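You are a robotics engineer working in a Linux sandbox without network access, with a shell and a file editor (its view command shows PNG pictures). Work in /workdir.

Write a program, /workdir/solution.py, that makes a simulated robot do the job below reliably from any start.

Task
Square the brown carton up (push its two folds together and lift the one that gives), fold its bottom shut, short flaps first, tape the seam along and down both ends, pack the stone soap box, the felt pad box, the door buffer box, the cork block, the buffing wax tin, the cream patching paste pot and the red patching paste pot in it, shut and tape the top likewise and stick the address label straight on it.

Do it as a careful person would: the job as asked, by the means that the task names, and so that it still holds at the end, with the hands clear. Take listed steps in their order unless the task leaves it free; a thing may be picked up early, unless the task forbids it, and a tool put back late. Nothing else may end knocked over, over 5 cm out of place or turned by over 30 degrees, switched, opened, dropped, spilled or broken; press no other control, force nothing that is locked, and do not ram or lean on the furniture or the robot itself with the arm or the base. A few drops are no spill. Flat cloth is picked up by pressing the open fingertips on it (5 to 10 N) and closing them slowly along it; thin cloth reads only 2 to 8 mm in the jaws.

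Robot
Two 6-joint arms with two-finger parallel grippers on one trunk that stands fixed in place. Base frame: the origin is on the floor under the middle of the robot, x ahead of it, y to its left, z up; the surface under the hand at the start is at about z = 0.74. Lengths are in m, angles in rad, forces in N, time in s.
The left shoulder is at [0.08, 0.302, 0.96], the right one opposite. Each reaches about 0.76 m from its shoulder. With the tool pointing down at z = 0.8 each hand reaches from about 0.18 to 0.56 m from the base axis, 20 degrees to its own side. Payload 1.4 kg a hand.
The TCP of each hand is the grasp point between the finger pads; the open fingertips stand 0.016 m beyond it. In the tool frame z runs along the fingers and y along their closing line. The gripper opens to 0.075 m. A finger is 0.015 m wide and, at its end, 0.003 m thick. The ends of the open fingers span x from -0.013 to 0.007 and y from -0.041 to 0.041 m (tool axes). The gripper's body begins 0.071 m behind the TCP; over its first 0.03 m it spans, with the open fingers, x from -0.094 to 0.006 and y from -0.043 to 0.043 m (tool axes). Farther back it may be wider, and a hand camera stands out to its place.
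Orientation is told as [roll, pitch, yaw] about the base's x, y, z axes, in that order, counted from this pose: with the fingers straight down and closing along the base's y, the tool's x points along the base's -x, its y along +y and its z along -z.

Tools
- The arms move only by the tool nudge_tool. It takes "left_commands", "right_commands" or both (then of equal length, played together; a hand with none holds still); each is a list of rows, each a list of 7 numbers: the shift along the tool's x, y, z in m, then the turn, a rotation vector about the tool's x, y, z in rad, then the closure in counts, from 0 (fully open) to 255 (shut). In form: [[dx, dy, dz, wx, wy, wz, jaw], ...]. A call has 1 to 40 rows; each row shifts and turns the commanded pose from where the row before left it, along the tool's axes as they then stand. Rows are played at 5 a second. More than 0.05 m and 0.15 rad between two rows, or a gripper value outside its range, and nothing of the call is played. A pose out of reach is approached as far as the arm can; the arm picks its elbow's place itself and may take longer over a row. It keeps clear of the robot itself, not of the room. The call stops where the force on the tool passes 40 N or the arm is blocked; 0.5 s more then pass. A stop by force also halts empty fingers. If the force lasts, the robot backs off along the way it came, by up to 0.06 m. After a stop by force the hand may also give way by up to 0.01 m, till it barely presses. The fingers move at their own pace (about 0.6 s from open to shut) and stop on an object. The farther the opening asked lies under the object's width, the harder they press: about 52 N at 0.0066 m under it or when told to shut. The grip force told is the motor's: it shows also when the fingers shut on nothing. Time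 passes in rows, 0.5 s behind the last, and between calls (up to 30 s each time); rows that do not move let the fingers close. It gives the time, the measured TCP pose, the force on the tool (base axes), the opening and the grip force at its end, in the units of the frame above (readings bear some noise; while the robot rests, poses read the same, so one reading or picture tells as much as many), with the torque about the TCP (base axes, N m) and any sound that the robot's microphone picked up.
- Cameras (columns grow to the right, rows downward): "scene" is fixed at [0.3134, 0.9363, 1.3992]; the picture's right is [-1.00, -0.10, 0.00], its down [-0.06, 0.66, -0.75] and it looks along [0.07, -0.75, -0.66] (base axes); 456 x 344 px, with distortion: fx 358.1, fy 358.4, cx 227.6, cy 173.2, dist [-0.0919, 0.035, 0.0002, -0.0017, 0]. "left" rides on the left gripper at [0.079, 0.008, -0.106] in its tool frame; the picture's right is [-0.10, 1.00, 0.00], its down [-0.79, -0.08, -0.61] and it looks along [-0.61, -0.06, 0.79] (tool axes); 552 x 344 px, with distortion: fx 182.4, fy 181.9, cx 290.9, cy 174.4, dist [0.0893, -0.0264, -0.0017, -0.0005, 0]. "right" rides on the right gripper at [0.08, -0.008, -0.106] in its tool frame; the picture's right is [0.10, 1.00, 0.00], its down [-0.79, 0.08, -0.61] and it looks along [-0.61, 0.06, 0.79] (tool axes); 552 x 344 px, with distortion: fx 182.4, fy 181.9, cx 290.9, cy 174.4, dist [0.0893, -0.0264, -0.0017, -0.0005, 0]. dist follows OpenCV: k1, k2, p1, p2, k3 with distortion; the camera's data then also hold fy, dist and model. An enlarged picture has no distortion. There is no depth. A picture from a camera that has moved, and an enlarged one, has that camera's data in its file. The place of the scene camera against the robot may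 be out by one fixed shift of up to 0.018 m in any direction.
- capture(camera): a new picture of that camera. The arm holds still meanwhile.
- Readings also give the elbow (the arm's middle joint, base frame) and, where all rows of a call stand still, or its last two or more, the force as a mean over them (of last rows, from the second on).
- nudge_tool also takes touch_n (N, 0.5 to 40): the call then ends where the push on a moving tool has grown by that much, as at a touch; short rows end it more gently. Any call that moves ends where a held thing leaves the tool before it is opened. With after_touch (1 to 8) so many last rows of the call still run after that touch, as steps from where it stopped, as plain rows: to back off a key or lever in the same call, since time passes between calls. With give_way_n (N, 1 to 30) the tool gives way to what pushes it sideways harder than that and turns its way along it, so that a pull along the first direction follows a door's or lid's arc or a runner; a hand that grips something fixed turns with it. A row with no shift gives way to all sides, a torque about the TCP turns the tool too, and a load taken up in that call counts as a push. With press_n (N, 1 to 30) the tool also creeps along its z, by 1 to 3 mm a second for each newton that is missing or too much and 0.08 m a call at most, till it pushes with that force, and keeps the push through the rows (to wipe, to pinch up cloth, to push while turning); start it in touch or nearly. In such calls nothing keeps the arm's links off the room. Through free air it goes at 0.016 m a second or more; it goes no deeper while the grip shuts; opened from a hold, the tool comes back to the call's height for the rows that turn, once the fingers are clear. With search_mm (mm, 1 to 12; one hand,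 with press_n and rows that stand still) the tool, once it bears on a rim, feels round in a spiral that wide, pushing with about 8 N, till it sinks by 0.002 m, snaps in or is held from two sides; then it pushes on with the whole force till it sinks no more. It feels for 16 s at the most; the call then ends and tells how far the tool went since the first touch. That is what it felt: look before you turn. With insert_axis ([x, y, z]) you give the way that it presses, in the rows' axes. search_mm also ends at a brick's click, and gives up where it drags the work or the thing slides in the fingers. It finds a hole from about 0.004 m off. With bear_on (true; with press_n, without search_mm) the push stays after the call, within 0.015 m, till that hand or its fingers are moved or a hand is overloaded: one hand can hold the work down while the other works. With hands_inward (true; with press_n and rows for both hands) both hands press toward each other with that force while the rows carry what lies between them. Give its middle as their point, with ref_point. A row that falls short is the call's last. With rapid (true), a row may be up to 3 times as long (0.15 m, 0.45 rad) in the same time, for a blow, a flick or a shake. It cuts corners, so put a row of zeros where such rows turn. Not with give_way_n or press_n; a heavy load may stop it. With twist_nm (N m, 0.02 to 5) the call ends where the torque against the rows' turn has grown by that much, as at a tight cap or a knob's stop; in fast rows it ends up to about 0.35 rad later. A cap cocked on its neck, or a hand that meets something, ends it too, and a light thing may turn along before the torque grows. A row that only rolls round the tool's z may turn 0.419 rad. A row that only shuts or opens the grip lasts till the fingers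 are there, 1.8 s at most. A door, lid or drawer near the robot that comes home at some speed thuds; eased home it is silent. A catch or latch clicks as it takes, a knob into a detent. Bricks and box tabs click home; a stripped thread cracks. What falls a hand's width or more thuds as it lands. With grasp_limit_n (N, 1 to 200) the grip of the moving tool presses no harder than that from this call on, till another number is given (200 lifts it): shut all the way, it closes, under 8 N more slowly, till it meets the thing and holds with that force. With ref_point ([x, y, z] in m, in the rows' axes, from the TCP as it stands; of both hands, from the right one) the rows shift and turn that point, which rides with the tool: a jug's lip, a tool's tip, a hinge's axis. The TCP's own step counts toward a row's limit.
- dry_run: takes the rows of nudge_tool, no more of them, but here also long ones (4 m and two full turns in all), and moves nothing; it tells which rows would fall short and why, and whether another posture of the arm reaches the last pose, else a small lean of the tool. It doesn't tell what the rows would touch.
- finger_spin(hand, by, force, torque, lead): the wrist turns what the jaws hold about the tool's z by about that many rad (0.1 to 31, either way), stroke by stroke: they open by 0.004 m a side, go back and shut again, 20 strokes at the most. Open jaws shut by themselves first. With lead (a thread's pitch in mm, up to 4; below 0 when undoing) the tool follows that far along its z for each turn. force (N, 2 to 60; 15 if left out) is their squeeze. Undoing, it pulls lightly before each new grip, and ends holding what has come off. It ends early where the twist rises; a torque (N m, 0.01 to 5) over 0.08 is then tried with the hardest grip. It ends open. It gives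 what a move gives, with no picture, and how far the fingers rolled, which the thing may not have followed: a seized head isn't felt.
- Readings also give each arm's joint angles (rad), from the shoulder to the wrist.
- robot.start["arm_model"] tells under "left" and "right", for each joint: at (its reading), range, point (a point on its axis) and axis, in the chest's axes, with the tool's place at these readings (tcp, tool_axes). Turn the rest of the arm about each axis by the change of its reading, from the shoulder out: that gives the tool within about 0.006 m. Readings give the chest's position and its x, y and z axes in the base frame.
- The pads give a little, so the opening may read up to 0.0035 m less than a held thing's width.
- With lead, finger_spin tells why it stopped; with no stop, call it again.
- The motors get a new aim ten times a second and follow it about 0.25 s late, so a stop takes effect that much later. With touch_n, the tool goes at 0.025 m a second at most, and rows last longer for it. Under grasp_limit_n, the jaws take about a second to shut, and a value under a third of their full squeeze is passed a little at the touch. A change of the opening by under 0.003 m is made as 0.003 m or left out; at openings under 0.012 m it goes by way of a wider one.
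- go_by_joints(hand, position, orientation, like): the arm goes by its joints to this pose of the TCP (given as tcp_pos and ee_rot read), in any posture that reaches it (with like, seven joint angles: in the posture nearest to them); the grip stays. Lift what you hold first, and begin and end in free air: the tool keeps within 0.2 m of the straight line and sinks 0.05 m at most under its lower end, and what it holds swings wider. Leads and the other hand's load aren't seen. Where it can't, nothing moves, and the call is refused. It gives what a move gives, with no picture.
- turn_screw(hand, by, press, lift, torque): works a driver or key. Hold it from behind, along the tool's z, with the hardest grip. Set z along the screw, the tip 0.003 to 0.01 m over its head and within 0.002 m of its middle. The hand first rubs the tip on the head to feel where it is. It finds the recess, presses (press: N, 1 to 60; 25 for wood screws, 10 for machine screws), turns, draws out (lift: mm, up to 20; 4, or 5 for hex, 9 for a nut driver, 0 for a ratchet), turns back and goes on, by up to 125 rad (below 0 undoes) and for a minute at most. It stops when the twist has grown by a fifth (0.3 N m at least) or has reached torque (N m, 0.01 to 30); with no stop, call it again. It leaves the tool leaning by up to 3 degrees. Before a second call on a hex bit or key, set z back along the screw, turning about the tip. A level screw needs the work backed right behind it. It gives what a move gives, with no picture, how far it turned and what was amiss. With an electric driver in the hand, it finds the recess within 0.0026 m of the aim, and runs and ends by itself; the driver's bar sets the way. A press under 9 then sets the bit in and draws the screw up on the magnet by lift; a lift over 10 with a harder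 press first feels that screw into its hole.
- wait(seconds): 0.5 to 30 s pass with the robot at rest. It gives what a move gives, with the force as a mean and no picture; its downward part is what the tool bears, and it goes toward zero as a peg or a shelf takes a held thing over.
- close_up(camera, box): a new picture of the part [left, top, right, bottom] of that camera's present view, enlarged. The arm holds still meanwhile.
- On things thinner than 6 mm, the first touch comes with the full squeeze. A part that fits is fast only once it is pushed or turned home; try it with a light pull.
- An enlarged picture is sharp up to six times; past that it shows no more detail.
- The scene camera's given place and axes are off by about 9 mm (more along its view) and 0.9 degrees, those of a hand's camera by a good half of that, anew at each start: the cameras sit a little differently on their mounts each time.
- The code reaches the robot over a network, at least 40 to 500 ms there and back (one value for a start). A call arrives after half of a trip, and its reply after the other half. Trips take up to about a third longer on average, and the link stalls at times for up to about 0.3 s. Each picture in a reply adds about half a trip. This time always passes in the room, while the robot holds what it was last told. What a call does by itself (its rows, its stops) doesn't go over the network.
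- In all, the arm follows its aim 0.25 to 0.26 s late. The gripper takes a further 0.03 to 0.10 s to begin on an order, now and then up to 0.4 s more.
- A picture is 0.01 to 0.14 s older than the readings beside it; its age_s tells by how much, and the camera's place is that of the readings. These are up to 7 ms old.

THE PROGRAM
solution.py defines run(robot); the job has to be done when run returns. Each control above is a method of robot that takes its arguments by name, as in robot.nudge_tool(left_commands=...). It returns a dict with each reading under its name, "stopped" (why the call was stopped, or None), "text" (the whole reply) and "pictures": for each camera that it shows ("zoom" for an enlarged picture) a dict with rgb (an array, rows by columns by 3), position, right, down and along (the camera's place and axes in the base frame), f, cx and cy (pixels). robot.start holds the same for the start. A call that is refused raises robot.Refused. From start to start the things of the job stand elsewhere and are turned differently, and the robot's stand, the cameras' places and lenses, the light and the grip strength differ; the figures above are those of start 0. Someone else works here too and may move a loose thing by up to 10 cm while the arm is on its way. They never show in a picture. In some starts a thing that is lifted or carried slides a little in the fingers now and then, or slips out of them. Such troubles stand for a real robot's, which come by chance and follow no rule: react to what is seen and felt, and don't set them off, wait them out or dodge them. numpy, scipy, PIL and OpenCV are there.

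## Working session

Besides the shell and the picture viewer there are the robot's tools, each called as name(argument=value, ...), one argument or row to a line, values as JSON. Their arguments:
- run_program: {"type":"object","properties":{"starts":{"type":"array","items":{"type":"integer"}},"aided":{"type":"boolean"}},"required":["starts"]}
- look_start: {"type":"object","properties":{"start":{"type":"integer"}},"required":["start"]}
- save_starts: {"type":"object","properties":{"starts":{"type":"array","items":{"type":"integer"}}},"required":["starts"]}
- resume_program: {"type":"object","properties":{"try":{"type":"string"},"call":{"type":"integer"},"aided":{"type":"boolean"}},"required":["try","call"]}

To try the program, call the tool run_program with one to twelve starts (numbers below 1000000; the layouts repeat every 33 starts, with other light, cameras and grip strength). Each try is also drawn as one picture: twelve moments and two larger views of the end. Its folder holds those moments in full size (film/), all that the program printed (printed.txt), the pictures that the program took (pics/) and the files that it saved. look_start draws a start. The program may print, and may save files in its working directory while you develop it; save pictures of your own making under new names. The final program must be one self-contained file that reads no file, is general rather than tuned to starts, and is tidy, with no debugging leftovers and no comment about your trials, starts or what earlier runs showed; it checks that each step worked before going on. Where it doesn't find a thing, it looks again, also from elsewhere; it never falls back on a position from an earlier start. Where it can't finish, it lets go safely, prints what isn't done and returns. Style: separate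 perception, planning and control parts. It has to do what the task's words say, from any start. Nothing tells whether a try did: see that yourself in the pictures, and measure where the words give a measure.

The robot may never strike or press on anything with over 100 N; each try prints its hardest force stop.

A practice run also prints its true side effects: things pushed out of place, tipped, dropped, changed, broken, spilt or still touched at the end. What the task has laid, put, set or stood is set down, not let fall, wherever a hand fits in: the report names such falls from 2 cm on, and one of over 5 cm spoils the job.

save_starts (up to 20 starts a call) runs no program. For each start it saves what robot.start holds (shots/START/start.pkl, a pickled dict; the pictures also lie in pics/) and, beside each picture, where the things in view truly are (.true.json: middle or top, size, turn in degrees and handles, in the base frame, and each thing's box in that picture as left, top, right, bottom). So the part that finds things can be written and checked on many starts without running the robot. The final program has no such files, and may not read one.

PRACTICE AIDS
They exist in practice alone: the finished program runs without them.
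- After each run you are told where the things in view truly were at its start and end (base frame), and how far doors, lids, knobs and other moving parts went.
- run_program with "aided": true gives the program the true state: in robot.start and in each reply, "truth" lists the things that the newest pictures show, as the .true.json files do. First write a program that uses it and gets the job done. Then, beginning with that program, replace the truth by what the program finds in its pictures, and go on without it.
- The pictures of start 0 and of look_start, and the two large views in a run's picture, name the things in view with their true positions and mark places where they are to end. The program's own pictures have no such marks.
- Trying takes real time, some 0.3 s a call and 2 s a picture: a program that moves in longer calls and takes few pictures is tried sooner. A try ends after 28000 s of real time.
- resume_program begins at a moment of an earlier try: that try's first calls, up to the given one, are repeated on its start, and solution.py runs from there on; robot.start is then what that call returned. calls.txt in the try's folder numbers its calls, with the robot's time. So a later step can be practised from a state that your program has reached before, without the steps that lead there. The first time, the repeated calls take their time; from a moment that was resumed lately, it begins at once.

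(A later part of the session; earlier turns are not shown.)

```bash
cd /workdir; cat src/00_head.py src/15_things.py src/20_control.py
```

```text
"""Square a flat carton up, shut and tape its bottom, pack it, shut and tape its top and label it.

The file has five parts:
  geometry    small helpers, the arm's kinematics and the sizes of the things
  control     moving the two soft arms to true poses, and taking pictures
  perception  calibrating the arms on the bench's grain and finding the things in pictures
  planning    hand poses for each step and free places on the bench
  the job     the steps in their order, each checked before the next
"""
import itertools

import cv2
import numpy as np
from scipy.spatial.distance import cdist
from scipy.spatial.transform import Rotation

# The carton: half the distances between its walls' middles, and its other sizes.
HALF_LENGTH, HALF_WIDTH, WALL, FLAP, CARD = 0.112, 0.0765, 0.101, 0.0755, 0.0035
END_WALL = 0.15
SHORT_FLAPS, LONG_FLAPS = ('left', 'right'), ('far', 'near')
RIM = {'bottom': BENCH + 0.1765, 'top': BENCH + 0.1045}           # the long flaps' hinges while that end is up
SHORT_DROP = 0.004                                                # the short flaps' hinges lie that much lower
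FLAT_HALF, FLAT_TOP = 0.185, BENCH + 0.011                        # the flat carton
FLAT_WALL = 0.075                                                 # how far left of its middle is that of its lower long wall

# The tape gun lying on its side, as (left, far) from its roll's middle; far is from the handle to the roll.
HANDLE_LEFT, HANDLE_HEIGHT, GUN_HEIGHT = -0.027, BENCH + 0.025, BENCH + 0.029
CARRY_GRIP, WORK_GRIP = -0.10, -0.085
ROLLER_AT, ROLLER = (-0.060, 0.107), 0.0115
ROLL, HUB, ROLL_TOP = 0.054, 0.036, BENCH + 0.053
GUN_WEIGHT, GOOD_WEIGHT = 4.0, 0.8
TAIL = 0.055                                                      # how far the tape runs down each end

# The label on its feeder, whose middle lies beyond the label's.
LABEL_LENGTH, LABEL_WIDTH, FEEDER_TOP, FEEDER_BEYOND = 0.114, 0.076, BENCH + 0.075, 0.0265

# The bench, and the leaflet that leans back on it.
BENCH_HALF, BOARD_LENGTH, BOARD_LEAN, BOARD_TOP = 0.654, 0.42, 0.135, BENCH + 0.265


class Place:
    """A place on the bench with a heading: far is along it, left is across it."""

    def __init__(self, centre, yaw):
        self.centre, self.yaw = at_height(centre, BENCH), float(yaw)
        self.far, self.left = heading(yaw), heading(yaw + 90)

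    def at(self, left=0.0, far=0.0, z=BENCH):
        return at_height(self.centre + self.left * left + self.far * far, z)

    def moved(self, left=0.0, far=0.0):
        return Place(self.at(left, far), self.yaw)

    def near(self, other, distance, degrees, period=360):
        return norm(other.centre - self.centre) < distance and abs(wrap(other.yaw - self.yaw, period)) < degrees

    def toward(self, other, part):
        return Place(self.centre + (other.centre - self.centre) * part, self.yaw + wrap(other.yaw - self.yaw) * part)


class Block:
    """An upright box on the bench that the arms keep clear of; its upright edges may be rounded."""

    def __init__(self, place, half_left, half_far, top, rounding=0.0):
        self.place, self.half, self.top, self.rounding = place, np.array([half_left, half_far]), top, rounding

    def level_distances(self, points):
        offsets = points - self.place.centre
        beyond = np.abs(np.stack([offsets @ self.place.left, offsets @ self.place.far], -1)) - self.half + self.rounding
        return np.linalg.norm(np.maximum(beyond, 0), axis=-1) + np.minimum(beyond.max(-1), 0) - self.rounding

    def distances(self, points):
        level, up = self.level_distances(points), points[..., 2] - self.top
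        return np.hypot(np.maximum(level, 0), np.maximum(up, 0)) + np.minimum(np.maximum(level, up), 0)


class Board(Block):
    """The leaflet: its face leans back from its lower edge."""

    def __init__(self, edge):
        super().__init__(edge.moved(0, 0.095), BOARD_LENGTH / 2, 0.1, BOARD_TOP)
        self.front = min(edge.at(side * BOARD_LENGTH / 2)[0] for side in (-1, 1))

    def distances(self, points):
        back = np.interp(points[..., 2:], [BENCH, BOARD_TOP], [0, 0.85 * BOARD_LEAN])
        return super().distances(points - self.place.far * back)


class Carton:
    """The squared carton. Its open end is up or, while it lies, toward the robot.

    end is 'bottom' or 'top': which that end is. Its flaps' angles are counted inward from straight."""

    def __init__(self, place, end, lying, **angles):
        self.place, self.end, self.lying = place, end, lying
        self.angles = {'shear': 0.0, 'left': 0.0, 'right': 0.0, 'far': 0.0, 'near': 0.0, **angles}

    def changed(self, place=None, **angles):
        return Carton(place or self.place, self.end, self.lying, **{**self.angles, **angles})

    def is_tube(self):
        """Whether no flap keeps it square yet."""
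        return self.end == 'bottom' and self.angles['left'] < 45

    def is_shut(self):
        return self.angles['far'] == self.angles['near'] == 90

    def block(self):
        if self.lying:
            return Block(self.place, HALF_LENGTH + 0.005, WALL / 2 + FLAP, BENCH + 2 * HALF_WIDTH + CARD)
        flaps = [self.angles[name] for name in SHORT_FLAPS + LONG_FLAPS]
        return Block(self.place, HALF_LENGTH + 0.004 + FLAP * sind(max(0, -min(flaps))), HALF_WIDTH + 0.004,
                     RIM[self.end] + CARD + FLAP * max(0, *cosd(flaps)))

    def panels(self):
        """Each wall and flap: its name, its corners (far, left, z), and which of its edges show."""
        left = HALF_LENGTH + 0.001
        far, skew = HALF_WIDTH * cosd(self.angles['shear']) + 0.001, HALF_WIDTH * sind(self.angles['shear'])
        ring = np.array([(far, left + skew, 0), (far, skew - left, 0), (-far, -left - skew, 0), (-far, left - skew, 0)])
        rim, panels = RIM[self.end], []
        for i, name in enumerate(('far', 'right', 'near', 'left')):
            a, b, angle = ring[i], ring[(i + 1) % 4], self.angles[name]
            hinge, bent = Z * (rim - SHORT_DROP * (i % 2) * (not self.is_shut())), abs(angle) > 15
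            flap = FLAP * (Z * cosd(angle) + unit(cross(b - a, Z)) * sind(angle))
            panels.append(('wall', [a + Z * BENCH, b + Z * BENCH, b + hinge, a + hinge], (0, 1, 2, 3) if bent else (0, 1, 3)))
            panels.append((name, [a + hinge, b + hinge, b + hinge + flap, a + hinge + flap], () if self.is_shut() else (1, 2, 3)))
        if self.lying:
            panels = [(name, [(rim - WALL / 2 - z, y, BENCH + far + 0.001 + x) for x, y, z in corners], edges)
                      for name, corners, edges in panels]
        elif self.end == 'top':
            panels.append(('floor', ring + Z * (BENCH + 0.004), ()))
        return panels


class Good:
    """One of the things to pack. Its place's heading is along its length."""

    def __init__(self, name, colour, length, width, height):
        self.name, self.colour, self.round = name, colour, length == width
        self.length, self.width, self.height = length, width, height

    def __str__(self):
        return self.name

    def block(self, place):
        return Block(place, self.width / 2, self.length / 2, BENCH + self.height, self.round * self.width / 2)

    def outline(self, place, z):
        turns = np.arange(0, 360, 15) if self.round else (45, 135, 225, 315)
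        size = 0.5 if self.round else 0.5 ** 0.5
        return np.array([place.at(size * self.width * sind(turn), size * self.length * cosd(turn), z) for turn in turns])


SOAP, FELT, BUFFERS, CORK, TIN, CREAM_POT, RED_POT = GOODS = [
    Good('stone soap box', 'blue', 0.075, 0.048, 0.028), Good('felt pad box', 'green', 0.062, 0.045, 0.032),
    Good('door buffer box', 'white', 0.055, 0.04, 0.025), Good('cork block', 'cork', 0.07, 0.045, 0.026),
    Good('buffing wax tin', 'yellow', 0.054, 0.054, 0.03), Good('cream patching paste pot', 'cream', 0.046, 0.046, 0.04),
    Good('red patching paste pot', 'clay', 0.046, 0.046, 0.04)]
TRUNK = Block(Place(ZERO, 0), 0.42, 0.15, 0.9)


def block_of(thing, place):
    """The block that a good, the 'flat' carton, the 'gun' or the 'label' on its feeder takes up."""
    if thing == 'flat':
        return Block(place, FLAT_HALF, WALL / 2 + FLAP, FLAT_TOP - 0.003)
    if thing == 'gun':
        return Block(place.moved(-0.008, -0.036), 0.063, 0.154, ROLL_TOP + 0.005, 0.03)
    if thing == 'label':
        return Block(place.moved(0, FEEDER_BEYOND - 0.012), 0.06, 0.073, FEEDER_TOP)
    return thing.block(place)


# ======================================================================================================================
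# Control
# ======================================================================================================================

FRICTION_LAG = rad([0.25, 0.15, 0.3, 0.7, 0.55, 0.55])      # how far each motor trails its aim,
LOAD_LAG = rad([0.05, 0.08, 0.1, 0.1, 0.1, 0.1])            # and how much more for each N m that it bears
MOTOR_STIFFNESS = np.array([80, 80, 80, 10, 10, 10.0])      # N m / rad
FULL_GRIP = 200


class Trouble(Exception):
    """A step that didn't work and couldn't be put right."""


class Stopped(Trouble):
    """A move that was cut short."""


class Dropped(Stopped):
    """The held thing has left the hand."""


class View:
    """One picture with its camera's lens and place."""

    def __init__(self, picture, camera):
        self.camera = camera
        self.rgb = np.ascontiguousarray(picture['rgb'])
        self.position = np.array(picture['position'], float)
        u, _, v = np.linalg.svd(np.array([picture['right'], picture['down'], picture['along']], float).T)
        self.axes = u @ v
        self.lens = np.array([[picture['f'], 0, picture['cx']], [0, picture.get('fy', picture['f']), picture['cy']],
                              [0, 0, 1.0]])
        self.distortion = np.array(picture.get('dist', np.zeros(5)), float)
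        self.joints = self.loads = self.opening = self.tool = self.other_arm = None

    def pixels(self, local):
        depth = np.maximum(local[..., 2], 1e-4)
        x, y = local[..., 0] / depth, local[..., 1] / depth
        r2 = np.minimum(x * x + y * y, 3.6)
        k1, k2, p1, p2, k3 = self.distortion
        gain = 1 + r2 * (k1 + r2 * (k2 + r2 * k3))
        u = x * gain + 2 * p1 * x * y + p2 * (r2 + 2 * x * x)
        v = y * gain + p1 * (r2 + 2 * y * y) + 2 * p2 * x * y
        return np.stack([self.lens[0, 0] * u + self.lens[0, 2], self.lens[1, 1] * v + self.lens[1, 2]], -1)

    def project(self, points):
        return self.pixels((np.asarray(points, float) - self.position) @ self.axes)

    def local_rays(self, pixels):
        pixels = np.asarray(pixels, float).reshape(-1, 1, 2)
        flat = cv2.undistortPointsIter(pixels, self.lens, self.distortion, None, None, (3, 30, 1e-8)).reshape(-1, 2)
        return np.column_stack([flat, np.ones(len(flat))])

    def on_level(self, pixels, z):
        rays = self.local_rays(pixels) @ self.axes.T
        return self.position + rays * ((z - self.position[2]) / rays[:, 2])[:, None]

    def sample(self, points, image=None, smooth=cv2.INTER_LINEAR):
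        """The picture (or an image of its size) at a 2-D array of points of the room; zero outside the view."""
        pixels = self.project(points).astype(np.float32)
        pixels[(points - self.position) @ self.axes[:, 2] < 0.01] = -10
        return cv2.remap(self.rgb if image is None else image, pixels[..., 0], pixels[..., 1], smooth)


class Arm:
    """One arm: how its readings differ from the truth, and what it was last told."""

    def __init__(self, hand, start):
        self.hand = hand
        self.offset = np.zeros(6)
        self.give = rad([0.0, 0.02, 0.17, 0.08, 0.0, 0.12])
        self.play = np.zeros(6)
        self.aim = self.read_pose(start)
        camera = View(start['pictures'][hand], hand)
        self.mount = self.aim[1].T @ (camera.position - self.aim[0]), self.aim[1].T @ camera.axes
        self.goal = self.aim
        self.lag, self.trim = np.zeros(6), np.zeros(6)
        self.opening = OPEN
        self.push, self.push_point = ZERO, TIP
        self.carried = []

    def read_pose(self, reply):
        axes = Rotation.from_euler('xyz', reply[self.hand + '_ee_rot']).as_matrix() @ DOWN
        return np.array(reply[self.hand + '_tcp_pos'], float), axes

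    def read_joints(self, reply):
        return (solve_arm(self.hand, self.read_pose(reply))[0] + np.delete(reply[self.hand + '_joint angles'], 2)) / 2

    def loads(self):
        return [(self.push, self.push_point)] + self.carried

    def bending(self, q, loads):
        """True joint angles less the read ones, the moment on each joint, and the loads' share of the motors' torque."""
        weight, exerted = joint_torques(self.hand, q, loads)
        moment = weight - exerted
        return self.offset + self.give * moment + self.play * np.tanh(moment / 0.05), moment, exerted

    def true_pose(self, q, loads):
        return chain(self.hand, q + self.bending(q, loads)[0])[2]

    def place_camera(self, view):
        view.tool = position, axes = self.true_pose(view.joints, view.loads)
        view.position, view.axes = position + axes @ self.mount[0], axes @ self.mount[1]

    def row_to(self, pose):
        """The nudge_tool row that brings the tool to a true pose, allowing for sag, friction and the loads."""
        q = solve_arm(self.hand, pose)[0]
        self.lag = np.clip(self.lag + (q - solve_arm(self.hand, self.goal)[0]) / 0.003, -1, 1)
        bending, moment, exerted = self.bending(q, self.loads())
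        aim = q - bending + self.lag * (FRICTION_LAG + LOAD_LAG * np.abs(moment)) + self.trim + exerted / MOTOR_STIFFNESS
        position, axes = chain(self.hand, np.clip(aim, LIMITS[:, 0] + 0.015, LIMITS[:, 1] - 0.015))[2]
        shift, turn = self.aim[1].T @ (position - self.aim[0]), rotvec(self.aim[1].T @ axes)
        part = min(1.0, 0.0495 / (norm(shift) + 1e-9), 0.149 / (norm(turn) + 1e-9))
        shift, turn = shift * part, turn * part
        self.aim = self.aim[0] + self.aim[1] @ shift, self.aim[1] @ turned(turn)
        self.goal = pose
        return [*map(float, shift), *map(float, turn), int(np.clip(round(255 * (1 - self.opening / OPEN)), 0, 255))]


def swing_poses(hand, start, goal, step, turn):
    """Through free air: the TCP goes straight while the wrist turns the way that its joints allow."""
    first, last = solve_arm(hand, start)[0], solve_arm(hand, goal)[0]

    def at(part):
        by_joints = chain(hand, first + (last - first) * part)[2]
        straight = start[0] + (goal[0] - start[0]) * part
        for blend in (1.0, 0.66, 0.33):
            found = by_joints[0] + (straight - by_joints[0]) * blend, by_joints[1]
            if reach_margin(hand, found) > 0.04:
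                return found
        return by_joints

    marks = [start] + [at(part) for part in np.linspace(0, 1, 13)[1:-1]] + [goal]
    cost = np.cumsum([0] + [max(norm(b[0] - a[0]) / step, angle_between(a[1], b[1]) / turn, 1e-6)
                            for a, b in zip(marks, marks[1:])])
    rows = int(np.ceil(cost[-1]))
    places = np.interp(np.arange(1, rows + 1) / rows * cost[-1], cost, np.arange(len(marks)))
    lower = np.minimum(places.astype(int), len(marks) - 2)
    return [between(marks[i], marks[i + 1], place - i) for i, place in zip(lower, places)]


class Path:
    """A way for one hand, row by row; each row is (pose, opening, push)."""

    def __init__(self, arm):
        self.hand = arm.hand
        self.pose, self.opening, self.push = arm.goal, arm.opening, arm.push
        self.rows = []

    def through(self, poses, opening=None, push=None):
        """Rows at these poses, over which the push changes evenly; a new opening is asked for at once."""
        first = self.push
        self.opening = self.opening if opening is None else opening
        self.push = first if push is None else np.asarray(push, float)
        for i, pose in enumerate(poses):
            self.rows.append((pose, self.opening, first + (self.push - first) * (i + 1) / len(poses)))
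        self.pose = poses[-1]
        return self

    def line(self, pose, step=0.03, turn=0.11, rows=1, **changes):
        pose = np.asarray(pose[0], float), pose[1]
        rows = max(rows, int(np.ceil(norm(pose[0] - self.pose[0]) / step)),
                   int(np.ceil(angle_between(pose[1], self.pose[1]) / turn)))
        return self.through([between(self.pose, pose, (i + 1) / rows) for i in range(rows)], **changes)

    def by(self, shift, **options):
        return self.line(shifted(self.pose, shift), **options)

    def hold(self, rows=1, **changes):
        return self.through([self.pose] * rows, **changes)

    def swing(self, pose, step=0.04, **changes):
        return self.through(swing_poses(self.hand, self.pose, (np.asarray(pose[0], float), pose[1]), step, 0.135), **changes)


class Rig:
    """The robot, spoken to in true poses."""

    def __init__(self, robot):
        self.robot = robot
        self.reply = robot.start
        self.arms = {hand: Arm(hand, robot.start) for hand in HANDS}
        self.lenses = {camera: View(picture, camera) for camera, picture in robot.start['pictures'].items()}

    def call(self, tool, **arguments):
        reply = getattr(self.robot, tool)(**arguments)
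        if 'left_tcp_pos' in reply:
            self.reply = reply
        return reply

    def pose(self, hand):
        arm = self.arms[hand]
        return arm.true_pose(arm.read_joints(self.reply), arm.loads())

    def tip(self, hand):
        position, axes = self.pose(hand)
        return position + axes @ TIP

    def miss(self, hand):
        """Where the fingertips are, less where they are meant to be."""
        goal = self.arms[hand].goal
        return self.tip(hand) - goal[0] - goal[1] @ TIP

    def width(self, hand):
        return self.reply[hand + '_gripper_width']

    def path(self, hand):
        return Path(self.arms[hand])

    def play(self, *paths, **options):
        """Play the paths together. Raises Stopped where they are cut short."""
        length = max(len(path.rows) for path in paths) + 1
        calls = int(np.ceil(length / 40))
        for rows in np.array_split(np.arange(length), calls):
            commands = {}
            for path in paths:
                arm = self.arms[path.hand]
                commands[path.hand + '_commands'] = out = []
                for i in rows:
                    pose, arm.opening, arm.push = path.rows[min(i, len(path.rows) - 1)]
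                    out.append(arm.row_to(pose))
            reply = self.call('nudge_tool', **commands, **options)
            short = [text for key, text in reply.items() if 'out of reach' in key]
            if reply['stopped'] or short:
                for path in paths:
                    self.start_afresh(path.hand)
                reason = reply['stopped'] or f'out of reach: {short[0]}'
                raise (Dropped if 'left the tool' in reason else Stopped)(reason)

    def start_afresh(self, hand):
        """After a call that was cut short, the robot's aim is where the hand stands."""
        arm = self.arms[hand]
        arm.aim, arm.push = arm.read_pose(self.reply), ZERO
        arm.lag, arm.trim = np.zeros(6), np.zeros(6)
        arm.goal = self.pose(hand)

    def settle(self, *hands, tolerance=0.002, tries=2):
        """In free air: correct what is left between the pose asked for and the pose read."""
        for _ in range(tries):
            off = [hand for hand in hands if norm(self.miss(hand)) > tolerance]
            if not off:
                return
            for hand in off:
                arm = self.arms[hand]
                error = solve_arm(hand, arm.goal)[0] - solve_arm(hand, self.pose(hand))[0]
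                large = np.abs(error) > 0.002
                arm.trim = arm.trim + np.where(large & (np.sign(error) * arm.lag > 0.9), 0.8 * error, 0)
                arm.lag = np.where(large, np.sign(error), arm.lag)
            self.play(*[self.path(hand).hold() for hand in off])

    def wait(self, seconds):
        self.call('wait', seconds=seconds)

    def look(self, camera, box=None):
        """A new picture, or an enlarged part [left, top, right, bottom] of the camera's view."""
        if box is None:
            view = View(self.call('capture', camera=camera)['pictures'][camera], camera)
        else:
            view = View(self.call('close_up', camera=camera, box=[int(v) for v in box])['pictures']['zoom'], camera)
        return self.placed(view) if camera in HANDS else view

    def placed(self, view):
        """A hand camera's view, given the place that this camera truly has now."""
        hand, other = view.camera, HANDS[view.camera == 'left']
        arm = self.arms[hand]
        view.joints, view.loads, view.opening = arm.read_joints(self.reply), arm.loads(), self.width(hand)
        view.other_arm = arm_balls(other, self.pose(other), hand_hull(self.width(other)))
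        arm.place_camera(view)
        return view
```

```bash
cd /workdir; cat src/60_job.py
```

```text
# ======================================================================================================================
# The job
# ======================================================================================================================

class Hands:
    """The single moves of the job. Each raises Stopped where the robot is halted."""

    def __init__(self, rig):
        self.rig = rig
        self.blocks = {}      # what stands on the bench
        self.held = {}        # by hand, balls that cover what it holds

    def travel(self, hand, pose, opening=None):
        """A path through free air to this pose, round the things on the bench."""
        path = self.rig.path(hand)
        hull = hand_hull(max(path.opening, opening or 0, self.rig.width(hand)))
        if hand in self.held:
            hull = np.vstack([hull, self.held[hand]])
        for via in clear_way(hand, path.pose, pose, hull, [TRUNK, *self.blocks.values()]):
            path.swing(via, opening=opening, push=ZERO)
        return path

    def go(self, opening=None, **poses):
        """Through free air to these poses, starting anew where the way is cut short."""
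        for tries_left in (2, 1, 0):
            try:
                return self.rig.play(*[self.travel(hand, pose, opening) for hand, pose in poses.items()])
            except Stopped as stop:
                if isinstance(stop, Dropped) or not tries_left:
                    raise

    def emptied(self, hand):
        self.held.pop(hand, None)
        self.rig.arms[hand].carried, self.rig.arms[hand].push_point = [], TIP

    def back_off(self):
        """After a stop: ease all pushes, let go of the carton, and draw the hands back from it."""
        rig = self.rig
        for hand in HANDS:
            path = rig.path(hand)
            pinching = hand not in self.held and path.opening < rig.width(hand) - 0.001
            path.hold(3, push=ZERO, opening=0.04 if pinching else None)
            if path.pose[0][2] < 1.0:
                path.line(within_reach(hand, shifted(backed(path.pose, 0.03), Z * 0.03)), step=0.012)
            try:
                rig.play(path, grasp_limit_n=FULL_GRIP)
            except Stopped:
                continue

    def drag_flat(self, start, end):
        rig = self.rig
        paths = []
        for hand in HANDS:
            way = drag_way(hand, start, end)
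            path = rig.path(hand).line(shifted(way[0], Z * 0.012)).line(way[0], rows=2).hold(2, push=-Z * 5)
            for pose in way[1:]:
                path.line(pose, rows=1 + int(norm(end.centre - start.centre) / 0.1))
            paths.append(path.hold().hold(push=ZERO).by(Z * 0.06))
        rig.play(*paths)

    def push_folds(self, flat, rise):
        """Push the folds together and lift the right one half way. Returns its poses by angle, or None if it didn't give."""
        rig = self.rig
        stop = with_point(flat.at(FLAT_HALF + 0.008, 0, BENCH), facing(flat.yaw, 0, -35), TIP + Y * 0.003)
        beside = shifted(fold_way(flat, -FOLD_HEIGHT)(2), -flat.left * 0.014)

        def span():
            return norm(rig.tip('left') - rig.tip('right'))

        rig.play(self.travel('left', shifted(stop, Z * 0.04), 0).line(stop, rows=4).hold(2, push=-Z * 3),
                 self.travel('right', shifted(beside, Z * 0.04), FOLD_OPENING).line(beside, rows=4).hold(2, push=-Z * 5))
        at_fold = fold_way(flat.moved(0.012), np.clip(rig.miss('right')[2], -0.006, 0.004) + 0.002 + rise)
        rig.play(rig.path('right').hold(push=ZERO).line(shifted(at_fold(2), -flat.left * 0.024), rows=2)
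                 .by(flat.left * 0.004, rows=2))
        rig.settle('right', tolerance=0.001)
        rig.play(rig.path('right').line(shifted(at_fold(2), flat.left * 0.014), rows=8))
        rig.play(rig.path('left').hold(3, push=-Z * 2 - flat.left * 7),
                 rig.path('right').line(at_fold(2), rows=3, push=flat.left * 7))
        flat_span, gave = span(), False
        if rig.miss('right') @ flat.left < 0.009:
            left, right = rig.path('left'), rig.path('right')
            for angle, squeeze in ((2, 14), (2, 21), (3, 28), (4, 30), (6, 30), (8, 28), (10, 24), (12, 20), (14, 17),
                                   (17, 14), (21, 11), (25, 9), (30, 8), (35, 7), (40, 7), (45, 7)):
                left.hold(push=-Z * 2 - flat.left * squeeze)
                right.through([at_fold(angle)], push=flat.left * squeeze - Z * np.interp(angle, [10, 40], [0, 2]))
            rig.play(left, right)
            gave = 0.014 < flat_span - span() < 0.04
        if gave:
            return at_fold
        rig.play(rig.path('left').hold(8, push=ZERO).by(flat.left * 0.01 + Z * 0.04),
                 rig.path('right').line(shifted(at_fold(4), -flat.left * 0.005), rows=8, push=ZERO).by(-flat.left * 0.02)
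                 .by(Z * 0.04))
        return None

    def raise_walls(self, flat, at_fold):
        """Go on from half way until the walls stand, and take the left hand away."""
        rig = self.rig
        left, right = rig.path('left'), rig.path('right')
        for angle in range(50, 95, 5):
            squeeze = np.interp(angle, [45, 60, 90], [6, 4, 2.5])
            left.hold(push=-Z * 2 - flat.left * squeeze)
            right.through([at_fold(angle)], push=flat.left * squeeze - Z * np.interp(angle, [40, 80], [2, 6]))
        rig.play(left, right)
        rig.play(rig.path('left').by(flat.left * 0.015 + Z * 0.01, rows=3, push=ZERO).by(flat.left * 0.06 + Z * 0.14))

    def set_walls(self, flat, at_fold, first):
        """Hold the walls past square until their creases have set."""
        rig = self.rig
        rig.play(rig.path('right').through([at_fold(angle) for angle in np.arange(first + 5, OVERBEND + 3, 4.8)], push=-Z * 4))
        rig.wait(15)
        right = rig.path('right').through([at_fold(angle) for angle in np.linspace(OVERBEND, 100, 8)], push=-Z * 2)
        rig.play(right.hold(2, push=ZERO).by(Z * 0.03 - flat.left * 0.02, step=0.012))

    def clamp(self, steps):
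        """Take the carton by its end walls between the fingertips of both hands, and move it through the steps."""
        rig = self.rig
        ways = clamp_ways(steps)
        outward = {hand: steps[0][0].left * SIDE[hand] for hand in HANDS}
        self.go(0, **{hand: within_reach(hand, shifted(ways[hand][0], outward[hand] * 0.03 + Z * 0.05)) for hand in HANDS})
        rig.play(*[rig.path(hand).line(shifted(ways[hand][0], outward[hand] * 0.015)) for hand in HANDS])
        rig.settle(*HANDS)
        rig.play(*[rig.path(hand).line(ways[hand][0], rows=3).hold(4, push=-outward[hand] * SQUEEZE) for hand in HANDS])
        paths = {hand: rig.path(hand) for hand in HANDS}
        for left, right in zip(ways['left'][1:], ways['right'][1:]):
            inward = unit(right[0] + right[1] @ TIP - left[0] - left[1] @ TIP) * SQUEEZE
            paths['left'].through([left], push=inward)
            paths['right'].through([right], push=-inward)
        for hand, path in paths.items():
            path.hold(2).hold(3, push=ZERO).by(steps[-1][0].left * SIDE[hand] * 0.018, rows=3)
            path.line(within_reach(hand, shifted(path.pose, Z * 0.06 + steps[-1][0].left * SIDE[hand] * 0.007)))
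        rig.play(*paths.values())

    def fold_pair(self, carton, short, peak, seconds):
        """Both hands bend two opposite flaps together, so that their pushes cancel, and hold them to set the creases.

        The arms are much softer than the creases are even, so each push is adjusted to how far its flap has come."""
        rig = self.rig
        rests = [carton.angles[name] for name in (SHORT_FLAPS if short else LONG_FLAPS)]
        rest = min(rests) if peak > 0 else max(rests)
        sense, last = np.sign(peak - rest), abs(peak - rest)
        flaps = {hand: Flap(hand, carton.place, RIM[carton.end], short, rest, sense) for hand in HANDS}
        effort = {hand: 1.0 for hand in HANDS}

        def along(hand, turns, shares):
            path = rig.path(hand)
            for turn, share in zip(turns, shares):
                pose, push = flaps[hand].touch(turn)
                path.through([pose], push=push * share * effort[hand])
            return path

        first = {hand: shifted(flaps[hand].touch(0)[0], flaps[hand].outward * sense * 0.018) for hand in HANDS}
        self.go(0, **{hand: shifted(first[hand], Z * 0.045) for hand in HANDS})
        rig.play(*[rig.path(hand).line(first[hand]) for hand in HANDS])
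        rig.settle(*HANDS)
        rig.play(*[rig.path(hand).line(flaps[hand].touch(0)[0], rows=3) for hand in HANDS])
        aimed, target = 0, 20
        for _ in range(16):
            turns = np.linspace(aimed, target, int(abs(target - aimed) / 5) + 2)[1:]
            rig.play(*[along(hand, turns, np.ones(len(turns))) for hand in HANDS])
            aimed = target
            reached = {hand: flaps[hand].turn_at(rig.tip(hand), aimed) for hand in HANDS}
            behind = min(reached.values())
            if aimed == last and behind > last - (6 if peak > 120 else 10):
                break
            for hand in HANDS:
                effort[hand] = np.clip(effort[hand] + 0.012 * (aimed - reached[hand]), 0.5, 1.7)
            target = np.clip(behind + (15 if behind < 45 else 28), aimed, last)
        rig.wait(seconds)
        turns = np.linspace(aimed, aimed - (70 if peak > 120 else 45), 10)[1:]
        rig.play(*[along(hand, turns, np.linspace(0.6, 0, 9) ** 2).by(Z * 0.06) for hand in HANDS])

    def lift_good(self, grasp, place):
        """From just over it. Returns whether the good is in the hand."""
        rig = self.rig
        pose = grasp.taking(place)
        rig.play(rig.path('left').line(pose, step=0.012))
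        rig.settle('left', tolerance=0.003)
        rig.play(rig.path('left').hold(6, opening=0), grasp_limit_n=30)
        if abs(rig.width('left') - grasp.span) > 0.007:
            rig.play(rig.path('left').hold(3, opening=OPEN).line(hover(pose), step=0.012))
            return False
        self.held['left'], rig.arms['left'].carried = grasp.hull(), [(Z * GOOD_WEIGHT, TIP)]
        rig.play(rig.path('left').line(hover(hover(pose)), rows=5))
        return True

    def set_down(self, grasp, pose):
        rig = self.rig
        self.go(left=hover(pose))
        rig.settle('left')
        rig.arms['left'].carried = []
        rig.play(rig.path('left').line(shifted(pose, -Z * 0.001), step=0.008).hold(2).hold(3, opening=min(OPEN, grasp.span + 0.02))
                 .line(hover(pose), step=0.015))
        self.emptied('left')

    def put_in(self, grasp, carton):
        rig = self.rig
        way = SLOTS[grasp.good].way(carton, grasp)
        self.go(left=way[0])
        rig.play(rig.path('left').line(way[1], step=0.02))
        rig.settle('left')
        rig.arms['left'].carried = []
        path = rig.path('left')
        for pose in way[2:]:
            path.line(pose, step=0.01, turn=0.06)
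        rig.play(path.hold(2))
        path = rig.path('left').hold(3, opening=grasp.span + 0.009).line(backed(way[-1], 0.02), rows=3)
        for pose in way[-3::-1]:
            path.line(pose, step=0.02)
        rig.play(path)
        self.emptied('left')

    def lift_gun(self, gun, to_work):
        """From over it. Returns whether the gun is in the hand."""
        rig = self.rig
        pose = handle_pose(gun, to_work)
        rig.play(rig.path('right').line(shifted(pose, Z * 0.045)))
        rig.settle('right')
        rig.play(rig.path('right').line(pose, step=0.015).hold(3, opening=0), grasp_limit_n=FULL_GRIP)
        if abs(rig.width('right') - 0.022) > 0.005:
            rig.play(rig.path('right').hold(3, opening=GUN_OPENING).by(Z * 0.09))
            return False
        self.held['right'], rig.arms['right'].carried = gun_hull(to_work), [(Z * GUN_WEIGHT, on_gun(-0.01, 0, to_work))]
        rig.play(rig.path('right').by(Z * 0.04, rows=5))
        return True

    def lay_gun(self, gun, to_work):
        rig = self.rig
        pose = handle_pose(gun, to_work)
        self.go(right=shifted(pose, Z * 0.04))
        rig.settle('right', tolerance=0.003)
        rig.play(rig.path('right').line(pose, step=0.008))
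        self.emptied('right')
        rig.play(rig.path('right').hold(3).hold(3, opening=GUN_OPENING).by(Z * 0.09))

    def run_tape(self, carton, top):
        """With the gun in hand: up the right wall, along the seam and down the left wall.

        The tape only sticks where the roller bears on it, so the left hand holds the flaps down and the carton still."""
        rig = self.rig
        end = HALF_LENGTH + CARD / 2 + ROLLER
        rig.arms['right'].push_point = on_gun(*ROLLER_AT)

        def roll(*stations):
            """Through stations (along, height over the top, tilt, push along, push down). Returns where the roller is."""
            path = rig.path('right')
            for along, height, tilt, push, down in stations:
                path.line(roller_pose(carton, along, top + height, tilt), step=0.008, turn=0.06,
                          push=carton.left * push - Z * down)
            rig.play(path)
            position, axes = rig.pose('right')
            roller = position + axes @ on_gun(*ROLLER_AT)
            return (roller - carton.centre) @ carton.left, roller[2] - top

        self.go(right=roller_pose(carton, -0.2, top + 0.035, 5))
        rig.play(self.travel('left', seam_pose(carton, 0.07, top + 0.07), 0.05),
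                 self.travel('right', roller_pose(carton, -end - 0.03, top - TAIL, 0)))
        rig.settle(*HANDS)
        rig.play(rig.path('left').line(seam_pose(carton, 0.07, top + 0.04)).line(seam_pose(carton, 0.07, top), rows=8, push=-Z * 14))
        wall, _ = roll((-end, -TAIL, 0, 0, 0), (-end, -TAIL, 0, 3, 0), (-end, -TAIL, 0, 6, 0))
        wall, _ = roll((wall, -0.014, 0, 6, 0), (wall, -0.008, 0, 3, 0), (wall, -0.004, 0, 0.5, 0))
        _, level = roll((wall, 0.014, 0, 0, 0), (wall + 0.02, 0.015, 0, 0, 0), (wall + 0.02, ROLLER, 0, 0, 4),
                        (wall + 0.022, ROLLER, 0, 0.5, 8))
        _, level = roll((wall + 0.05, level, 0, 1, 9), (-0.03, level, 0, 1, 10))
        steady = steady_pose(carton, top)
        rig.play(rig.path('left').hold(3, push=ZERO).line(backed(rig.arms['left'].goal, 0.04), opening=0)
                 .swing(shifted(steady, Z * 0.04)).line(steady, rows=4).hold(5, push=-Z * 20))
        wall += 2 * end
        _, level = roll((0.03, level, -18, 0.5, 9), (wall - 0.035, level, FAR_TILT, 0.5, 8))
        roll((wall - 0.016, level, FAR_TILT, 0, 6.5))
        roll((wall - 0.016, level, FAR_TILT, 0, 2), (wall - 0.016, level, FAR_TILT, 0, 0), (wall, level - 0.002, FAR_TILT, 0, 0),
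             (wall + 0.002, level - 0.02, FAR_TILT, 0, 1))
        wall, _ = roll((wall, level - 0.02, FAR_TILT, -3, 1), (wall, level - 0.02, FAR_TILT, -6, 1))
        roll((wall, level - ROLLER - TAIL, FAR_TILT, -6, 1))
        roll((wall, level - ROLLER - TAIL, FAR_TILT, -2, 0), (wall + 0.01, level - ROLLER - TAIL, FAR_TILT, 0, 0))
        rig.play(rig.path('right').line(roller_pose(carton, wall + 0.01, top + 0.05, -15), step=0.015)
                 .line(roller_pose(carton, 0, top + 0.08, 0)))
        rig.play(rig.path('left').hold(3, push=ZERO).by(Z * 0.03).line(backed(shifted(steady, Z * 0.03), 0.06)),
                 rig.path('right').line(roller_pose(carton, -0.15, top + 0.09, 5)))

    def peel_label(self, way):
        rig = self.rig
        rig.play(rig.path('right').line(way[1], step=0.01))
        rig.settle('right')
        rig.play(rig.path('right').hold(6, opening=0), grasp_limit_n=20)
        self.held['right'] = np.array([[0, 0, 0.06, 0.04], [0, 0, 0.1, 0.04]])
        rig.play(rig.path('right').line(way[2], rows=6).line(way[3], rows=8).line(way[4], rows=8))

    def lay_label(self, carton, way):
        """The right hand lays the label down; the left one presses it on, holds it while the right lets go, and rubs it."""
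        rig = self.rig

        def pressing(path, along):
            return path.line(rub_pose(carton, along, 0.008, 20), rows=2).line(rub_pose(carton, along, 0, 20), rows=2).hold(3, push=-Z * 8)

        def dab(path, *alongs):
            for along in alongs:
                pressing(path, along).hold(2, push=ZERO).by(Z * 0.008, rows=2)
            return path

        rig.play(self.travel('right', way[0]), self.travel('left', rub_pose(carton, 0.11, 0.08, 20), LABEL_OPENING))
        rig.settle(*HANDS)
        rig.play(rig.path('right').line(way[1], rows=5).through(way[2:]))
        rig.play(pressing(dab(rig.path('left').line(rub_pose(carton, 0.045, 0.012, 20)), 0.045, 0.022, 0), 0.02))
        rig.play(rig.path('right').hold(3, opening=0.014).by(Z * 0.005, rows=2).by(Z * 0.004 - carton.left * 0.04, rows=8)
                 .by((Z - carton.left) * 0.05), grasp_limit_n=FULL_GRIP)
        self.emptied('right')
        path = dab(rig.path('left').hold(2, push=ZERO).by(Z * 0.008, rows=2), -0.012, -0.03, -0.048)
        path.line(rub_pose(carton, -0.052, 0.008, 55)).by(-Z * 0.008, rows=2).hold(2, push=-Z * 7)
        rig.play(path.line(rub_pose(carton, 0.052, 0, 55), step=0.005).hold(2, push=ZERO).by(Z * 0.06))
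```

```bash
cd /workdir; cat src/70_flow.py
```

```text
class Job:
    """The steps of the job. Each looks at what it has done, and tries again where that falls short."""

    def __init__(self, robot):
        self.rig = Rig(robot)
        self.hands = Hands(self.rig)
        self.places = {}                                  # of the goods on the bench, the flat carton, the gun and the label
        self.eyes = self.bench = self.stations = self.carton = self.gun_home = self.gun_spot = None

    def note(self, thing, place):
        """Remember where a thing is; with None, that it isn't on the bench."""
        self.places.pop(thing, None)
        self.hands.blocks.pop(thing, None)
        if place:
            self.places[thing], self.hands.blocks[thing] = place, block_of(thing, place)

    def blocks_but(self, *things):
        return [block for thing, block in self.hands.blocks.items() if thing not in things]

    def attempt(self, move, *arguments):
        """Make a move whose result is looked at anyway, backing off if it is halted."""
        try:
            return move(*arguments)
        except Stopped:
            return self.hands.back_off()

    # Looking ----------------------------------------------------------------------------------------------------------

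    def survey(self):
        rig = self.rig
        calibration = Calibration(rig.arms)
        for poses in [[(pose[:3], facing(0, *pose[3:])) for pose in pair] for pair in SURVEY] + [REST.values()]:
            self.hands.go(**dict(zip(HANDS, poses)))
            for hand in HANDS:
                calibration.add(rig.look(hand))
                if sum(mark[0] == hand for mark in calibration.marks) < 4:
                    calibration.add_fingers(rig.look(hand, FINGER_BOX))
        if calibration.solve() > 0.0015:
            raise Trouble("the hand cameras' pictures of the bench don't agree")
        for hand in HANDS:
            rig.arms[hand].goal = rig.pose(hand)
        self.eyes = Eyes(rig, calibration.views)
        self.take_stock([self.eyes.sight_of(view) for view in calibration.views])

    def take_stock(self, sights):
        self.bench, board = find_bench(sights).place, find_board(sights)
        if board.edges > 0.4:
            self.hands.blocks['board'] = Board(board.place)
        self.stations = Stations(self.bench, self.hands.blocks['board'].front if board.edges > 0.4 else np.inf)
        for thing, place in find_things(FIGURES, sights, []).items():
            self.note(thing, place)
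        for thing in FIGURES:
            if thing not in self.places:
                self.search(thing)

    def search(self, thing):
        """Look for a thing where it last was, from several sides, and then all over the bench."""
        hand = 'right' if thing in ('gun', 'label') else 'left'
        poses = view_poses(hand, self.places[thing].centre, 0.38, 25) if thing in self.places else []
        for x, y in ((0.42, 0.42), (0.66, 0.45), (0.66, 0.12), (0.42, 0.08), (0.5, -0.15)):
            poses.append(view_poses(hand, np.array([x, y * SIDE[hand], BENCH]), 0.38, 25)[0])
        self.hands.go(**{other: ASIDE[other] for other in HANDS if other != hand})
        known, sights = [place for other, place in self.places.items() if other != thing], []
        for pose in poses:
            self.hands.go(**{hand: pose})
            sights.append(self.eyes.look(hand))
            found = find_things([thing], sights, known)
            if found:
                return self.note(thing, found[thing])
        raise Trouble(f"the {thing} can't be found")

    def still_there(self, thing, *hands, reach=0.02):
        """Look at a thing from where these hands are. Returns whether it is as it was, and else finds it anew."""
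        figure, old = FIGURES[thing], self.places[thing]
        found = fit(figure.shape, [self.eyes.look(hand) for hand in hands], old, reach, min(figure.swing, 15))
        if found.sure:
            self.note(thing, found.place)
            return found.place.near(old, 0.008, 8)
        self.search(thing)
        return False

    def see_carton(self, *expected, **flaps):
        """Find the carton in the best fitting of the expected states; flaps gives ranges for angles that aren't known."""
        self.note('flat', None)
        blocks = {('carton', i): carton.block() for i, carton in enumerate(expected)}
        self.hands.blocks.pop('carton', None)
        self.hands.blocks.update(blocks)
        middle = expected[0].place.at(z=(BENCH + expected[0].block().top) / 2)
        for poses, radius in zip(LOOKOUTS, (0.22, 0.33, 0.33)):
            self.hands.go(0, **poses)
            sights = [self.eyes.look(hand, middle, radius) for hand in HANDS]
            for reach, swing in ((0.035, 14), (0.13, 45)):
                carton, found = max((fit_carton(carton, sights, reach, swing, flaps) for carton in expected),
                                    key=lambda pair: pair[1].score)
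                if found.edges > 0.45:
                    for name in blocks:
                        del self.hands.blocks[name]
                    self.carton, self.hands.blocks['carton'] = carton, carton.block()
                    return
        raise Trouble("the carton can't be made out")

    # The goods and the gun --------------------------------------------------------------------------------------------

    def move_good(self, good, to_pack, keep_clear=()):
        """Pack a good, or set it down where it is handier and off these blocks.

        Returns False if there is no way to do that now; else the good's place, or its being gone, tells how it went."""
        blocks, spot = self.blocks_but(good), None
        grasp = find_grasp(good, self.places[good], blocks, to_pack)
        if grasp and not to_pack:
            spot = find_spot(grasp, self.stations.spots, blocks, list(keep_clear), True)
            spot = spot or keep_clear and find_spot(grasp, self.stations.spots, blocks, list(keep_clear), False)
        if not grasp or not (to_pack or spot):
            return False
        self.hands.go(grasp.opening, left=hover(grasp.taking(self.places[good])))
        self.rig.settle('left')
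        try:
            if self.still_there(good, 'left') and self.hands.lift_good(grasp, self.places[good]):
                self.note(good, None)
                if to_pack:
                    self.hands.put_in(grasp, self.carton.place)
                else:
                    self.hands.set_down(grasp, spot[1])
                    self.note(good, spot[0])
        except Dropped:
            self.hands.emptied('left')
            self.note(good, Place(self.rig.tip('left'), 0))
            self.search(good)
        return True

    def take_gun(self, to_work):
        for _ in range(4):
            self.hands.go(GUN_OPENING, right=shifted(handle_pose(self.places['gun'], to_work), Z * 0.09))
            if self.still_there('gun', 'right') and self.hands.lift_gun(self.places['gun'], to_work):
                gun = self.places['gun']
                self.note('gun', None)
                return gun
        raise Trouble("the tape gun can't be taken up")

    def lay_gun(self, place, to_work):
        self.hands.lay_gun(place, to_work)
        self.note('gun', place)

    def make_room(self):
        """Lay the gun aside so that it can be taken up for work, and clear the middle of the bench of goods."""
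        self.gun_spot = find_gun_spot(self.bench, self.blocks_but('gun'))
        if self.gun_spot is None:
            raise Trouble('there is no room to turn the tape gun')
        self.gun_home = self.take_gun(False)
        self.lay_gun(self.gun_spot, False)
        self.hands.go(right=ASIDE['right'])
        zones = [self.stations.room] + [block_of('flat', self.places['flat'].toward(self.stations.flat, part)) for part in (0.3, 0.65)]
        for _ in range(14):
            in_the_way = [good for good in GOODS
                          if min(zone.level_distances(good.outline(self.places[good], BENCH)).min() for zone in zones) < 0.003]
            if not in_the_way:
                return
            if not any(self.move_good(good, False, zones) for good in in_the_way):
                break
        raise Trouble("the goods can't be cleared out of the carton's way")

    # The carton -------------------------------------------------------------------------------------------------------

    def bring_flat(self):
        """Slide the flat carton to where both hands reach its folds."""
        end = self.stations.flat
        for _ in range(6):
            self.hands.go(0, **REST)
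            self.still_there('flat', *HANDS, reach=0.05)
            start = self.places['flat']
            if start.near(end, 0.022, 6):
                return start
            self.hands.go(0, **{hand: within_reach(hand, shifted(drag_way(hand, start, end)[0], Z * 0.1)) for hand in HANDS})
            self.attempt(self.hands.drag_flat, start, end)
            self.note('flat', end)
        raise Trouble("the flat carton can't be brought within reach")

    def square_up(self):
        hands = self.hands
        for rise in (0, 0.002, -0.002, 0.001, -0.0035, -0.001, 0.0035):
            flat = self.bring_flat()
            at_fold = self.attempt(hands.push_folds, flat, rise)
            if at_fold:
                break
        else:
            raise Trouble('neither fold gives')
        hands.raise_walls(flat, at_fold)
        hands.set_walls(flat, at_fold, 90)
        self.see_carton(Carton(flat.moved(FLAT_WALL + 0.012), 'bottom', True))
        self.keep_square()

    def keep_square(self):
        """Bend the lying tube's walls past square again for as long as they lean."""
        for _ in range(3):
            shear = self.carton.angles['shear']
            if shear > -7:
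                return
            flat = self.carton.place.moved(-FLAT_WALL - HALF_WIDTH * sind(shear))
            at_fold = fold_way(flat, 0)
            self.hands.go(FOLD_OPENING, left=ASIDE['left'], right=shifted(at_fold(90 + shear), Z * 0.03 - flat.left * 0.02))
            self.rig.play(self.rig.path('right').line(at_fold(90 + shear), step=0.01).hold(2, push=-Z * 4))
            self.attempt(self.hands.set_walls, flat, at_fold, 90 + shear)
            self.see_carton(self.carton.changed(flat.moved(FLAT_WALL)))
        raise Trouble("the carton doesn't stay square")

    def roll(self, after):
        """A quarter turn away from the robot."""
        for _ in range(4):
            if self.carton.lying:
                self.keep_square()
            self.attempt(self.hands.clamp, roll_steps(self.carton, after.place))
            self.see_carton(after, self.carton)
            if self.carton.lying == after.lying:
                return
        raise Trouble("the carton can't be turned over")

    def stand_up(self):
        self.roll(Carton(self.stations.fold, 'bottom', False))

    def turn_over(self):
        self.roll(Carton(self.stations.lying, 'top', True))
        self.roll(Carton(self.stations.pack, 'top', False))

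    def slide_to(self, place, distance=0.015, degrees=6):
        for _ in range(4):
            carton = self.carton
            if carton.place.near(place, distance, degrees):
                return
            self.attempt(self.hands.clamp, slide_steps(carton, place))
            self.see_carton(carton.changed(place), carton)
        raise Trouble("the carton can't be slid into place")

    def fold(self, flaps, peak, seconds, rest, enough):
        """Bend two flaps to a peak, from which they spring back to about rest, until both stay past enough."""
        for _ in range(3):
            self.attempt(self.hands.fold_pair, self.carton, flaps == SHORT_FLAPS, peak, seconds)
            self.see_carton(self.carton.changed(**dict.fromkeys(flaps, rest)),
                            **dict.fromkeys(flaps, (min(rest - 25, 0), max(rest + 25, 0))))
            if all(self.carton.angles[name] / enough > 1 for name in flaps):
                return
        raise Trouble("the flaps don't stay where they are bent")

    def fold_shut(self):
        self.slide_to(self.stations.fold if self.carton.end == 'bottom' else self.stations.pack, 0.03, 9)
        self.fold(SHORT_FLAPS, 151, 20, 90, 78)
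        self.slide_to(self.stations.tape)
        self.fold(LONG_FLAPS, 92, 4, 52, 35)

    def tape(self):
        for _ in range(2):
            carton = self.carton
            self.hands.go(left=ASIDE['left'])
            spot = self.take_gun(True)
            self.attempt(self.hands.run_tape, carton.place, RIM[carton.end] + CARD / 2)
            self.lay_gun(spot, True)
            self.see_carton(carton.changed(far=90, near=90), carton.changed(far=55, near=55))
            if self.carton.is_shut() and self.taped():
                return
            self.slide_to(self.stations.tape)
        raise Trouble("the tape doesn't lie along the seam and down both ends")

    def taped(self):
        carton = self.carton
        self.hands.go(left=REST['left'], right=end_view(carton.place))
        left, right = (self.eyes.look(hand, carton.place.at(0.05 * SIDE[hand], 0, RIM[carton.end] - 0.02), 0.16) for hand in HANDS)
        return min(max(tape_cover(carton, sight, 0) for sight in (left, right)),
                   tape_cover(carton, left, 1), tape_cover(carton, right, -1)) > 0.7

    def pack(self):
        self.slide_to(self.stations.pack)
        self.fold(SHORT_FLAPS, -90, 6, -50, -30)
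        for _ in range(30):
            left = [good for good in GOODS if good in self.places]
            if not left:
                return
            ready = [good for good in left if SLOTS[good].on not in left]
            if not any(self.move_good(good, True) or self.move_good(good, False) for good in ready):
                break
            if any(good not in self.places for good in left):
                self.see_carton(self.carton)
                self.slide_to(self.stations.pack, 0.03, 9)
        raise Trouble('some goods are out of reach: ' + ', '.join(str(good) for good in GOODS if good in self.places))

    def put_gun_back(self):
        self.slide_to(label_plan(self.places['label'], self.stations.labels)[0])
        self.take_gun(False)
        self.lay_gun(self.gun_home, False)

    def stick_label(self):
        for _ in range(4):
            self.slide_to(label_plan(self.places['label'], self.stations.labels)[0])
            carton, tilt, skew = label_plan(self.places['label'], [self.carton.place])
            self.hands.go(LABEL_OPENING, right=view_poses('right', self.places['label'].at(z=FEEDER_TOP), 0.2, 30)[0])
            if not self.still_there('label', 'right'):
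                continue
            way = peel_way(self.places['label'], tilt, skew)
            self.hands.go(right=way[0])
            self.rig.settle('right')
            self.eyes.look('right')
            self.hands.peel_label(way)
            self.eyes.look('right')
            self.hands.lay_label(carton, lay_way(carton, skew))
            self.see_carton(self.carton)
            return
        raise Trouble("the label can't be taken")

    def let_go(self):
        """Set down what a hand holds, and take both hands clear."""
        self.hands.back_off()
        self.hands.go(**ASIDE)


def run(robot):
    job = Job(robot)
    steps = [('find the things', job.survey), ('make room', job.make_room), ('square the carton up', job.square_up),
             ('stand it up', job.stand_up), ('fold its bottom shut', job.fold_shut), ('tape the bottom', job.tape),
             ('turn it over', job.turn_over), ('pack it', job.pack), ('fold its top shut', job.fold_shut),
             ('tape the top', job.tape), ('put the tape gun back', job.put_gun_back), ('stick the label on', job.stick_label)]
    for i, (_, step) in enumerate(steps):
        try:
            step()
        except (Trouble, robot.Refused) as trouble:
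            print(f'Stopped: {trouble}. Not done: ' + ', '.join(what for what, _ in steps[i:]) + '.')
            break
    job.let_go()
```

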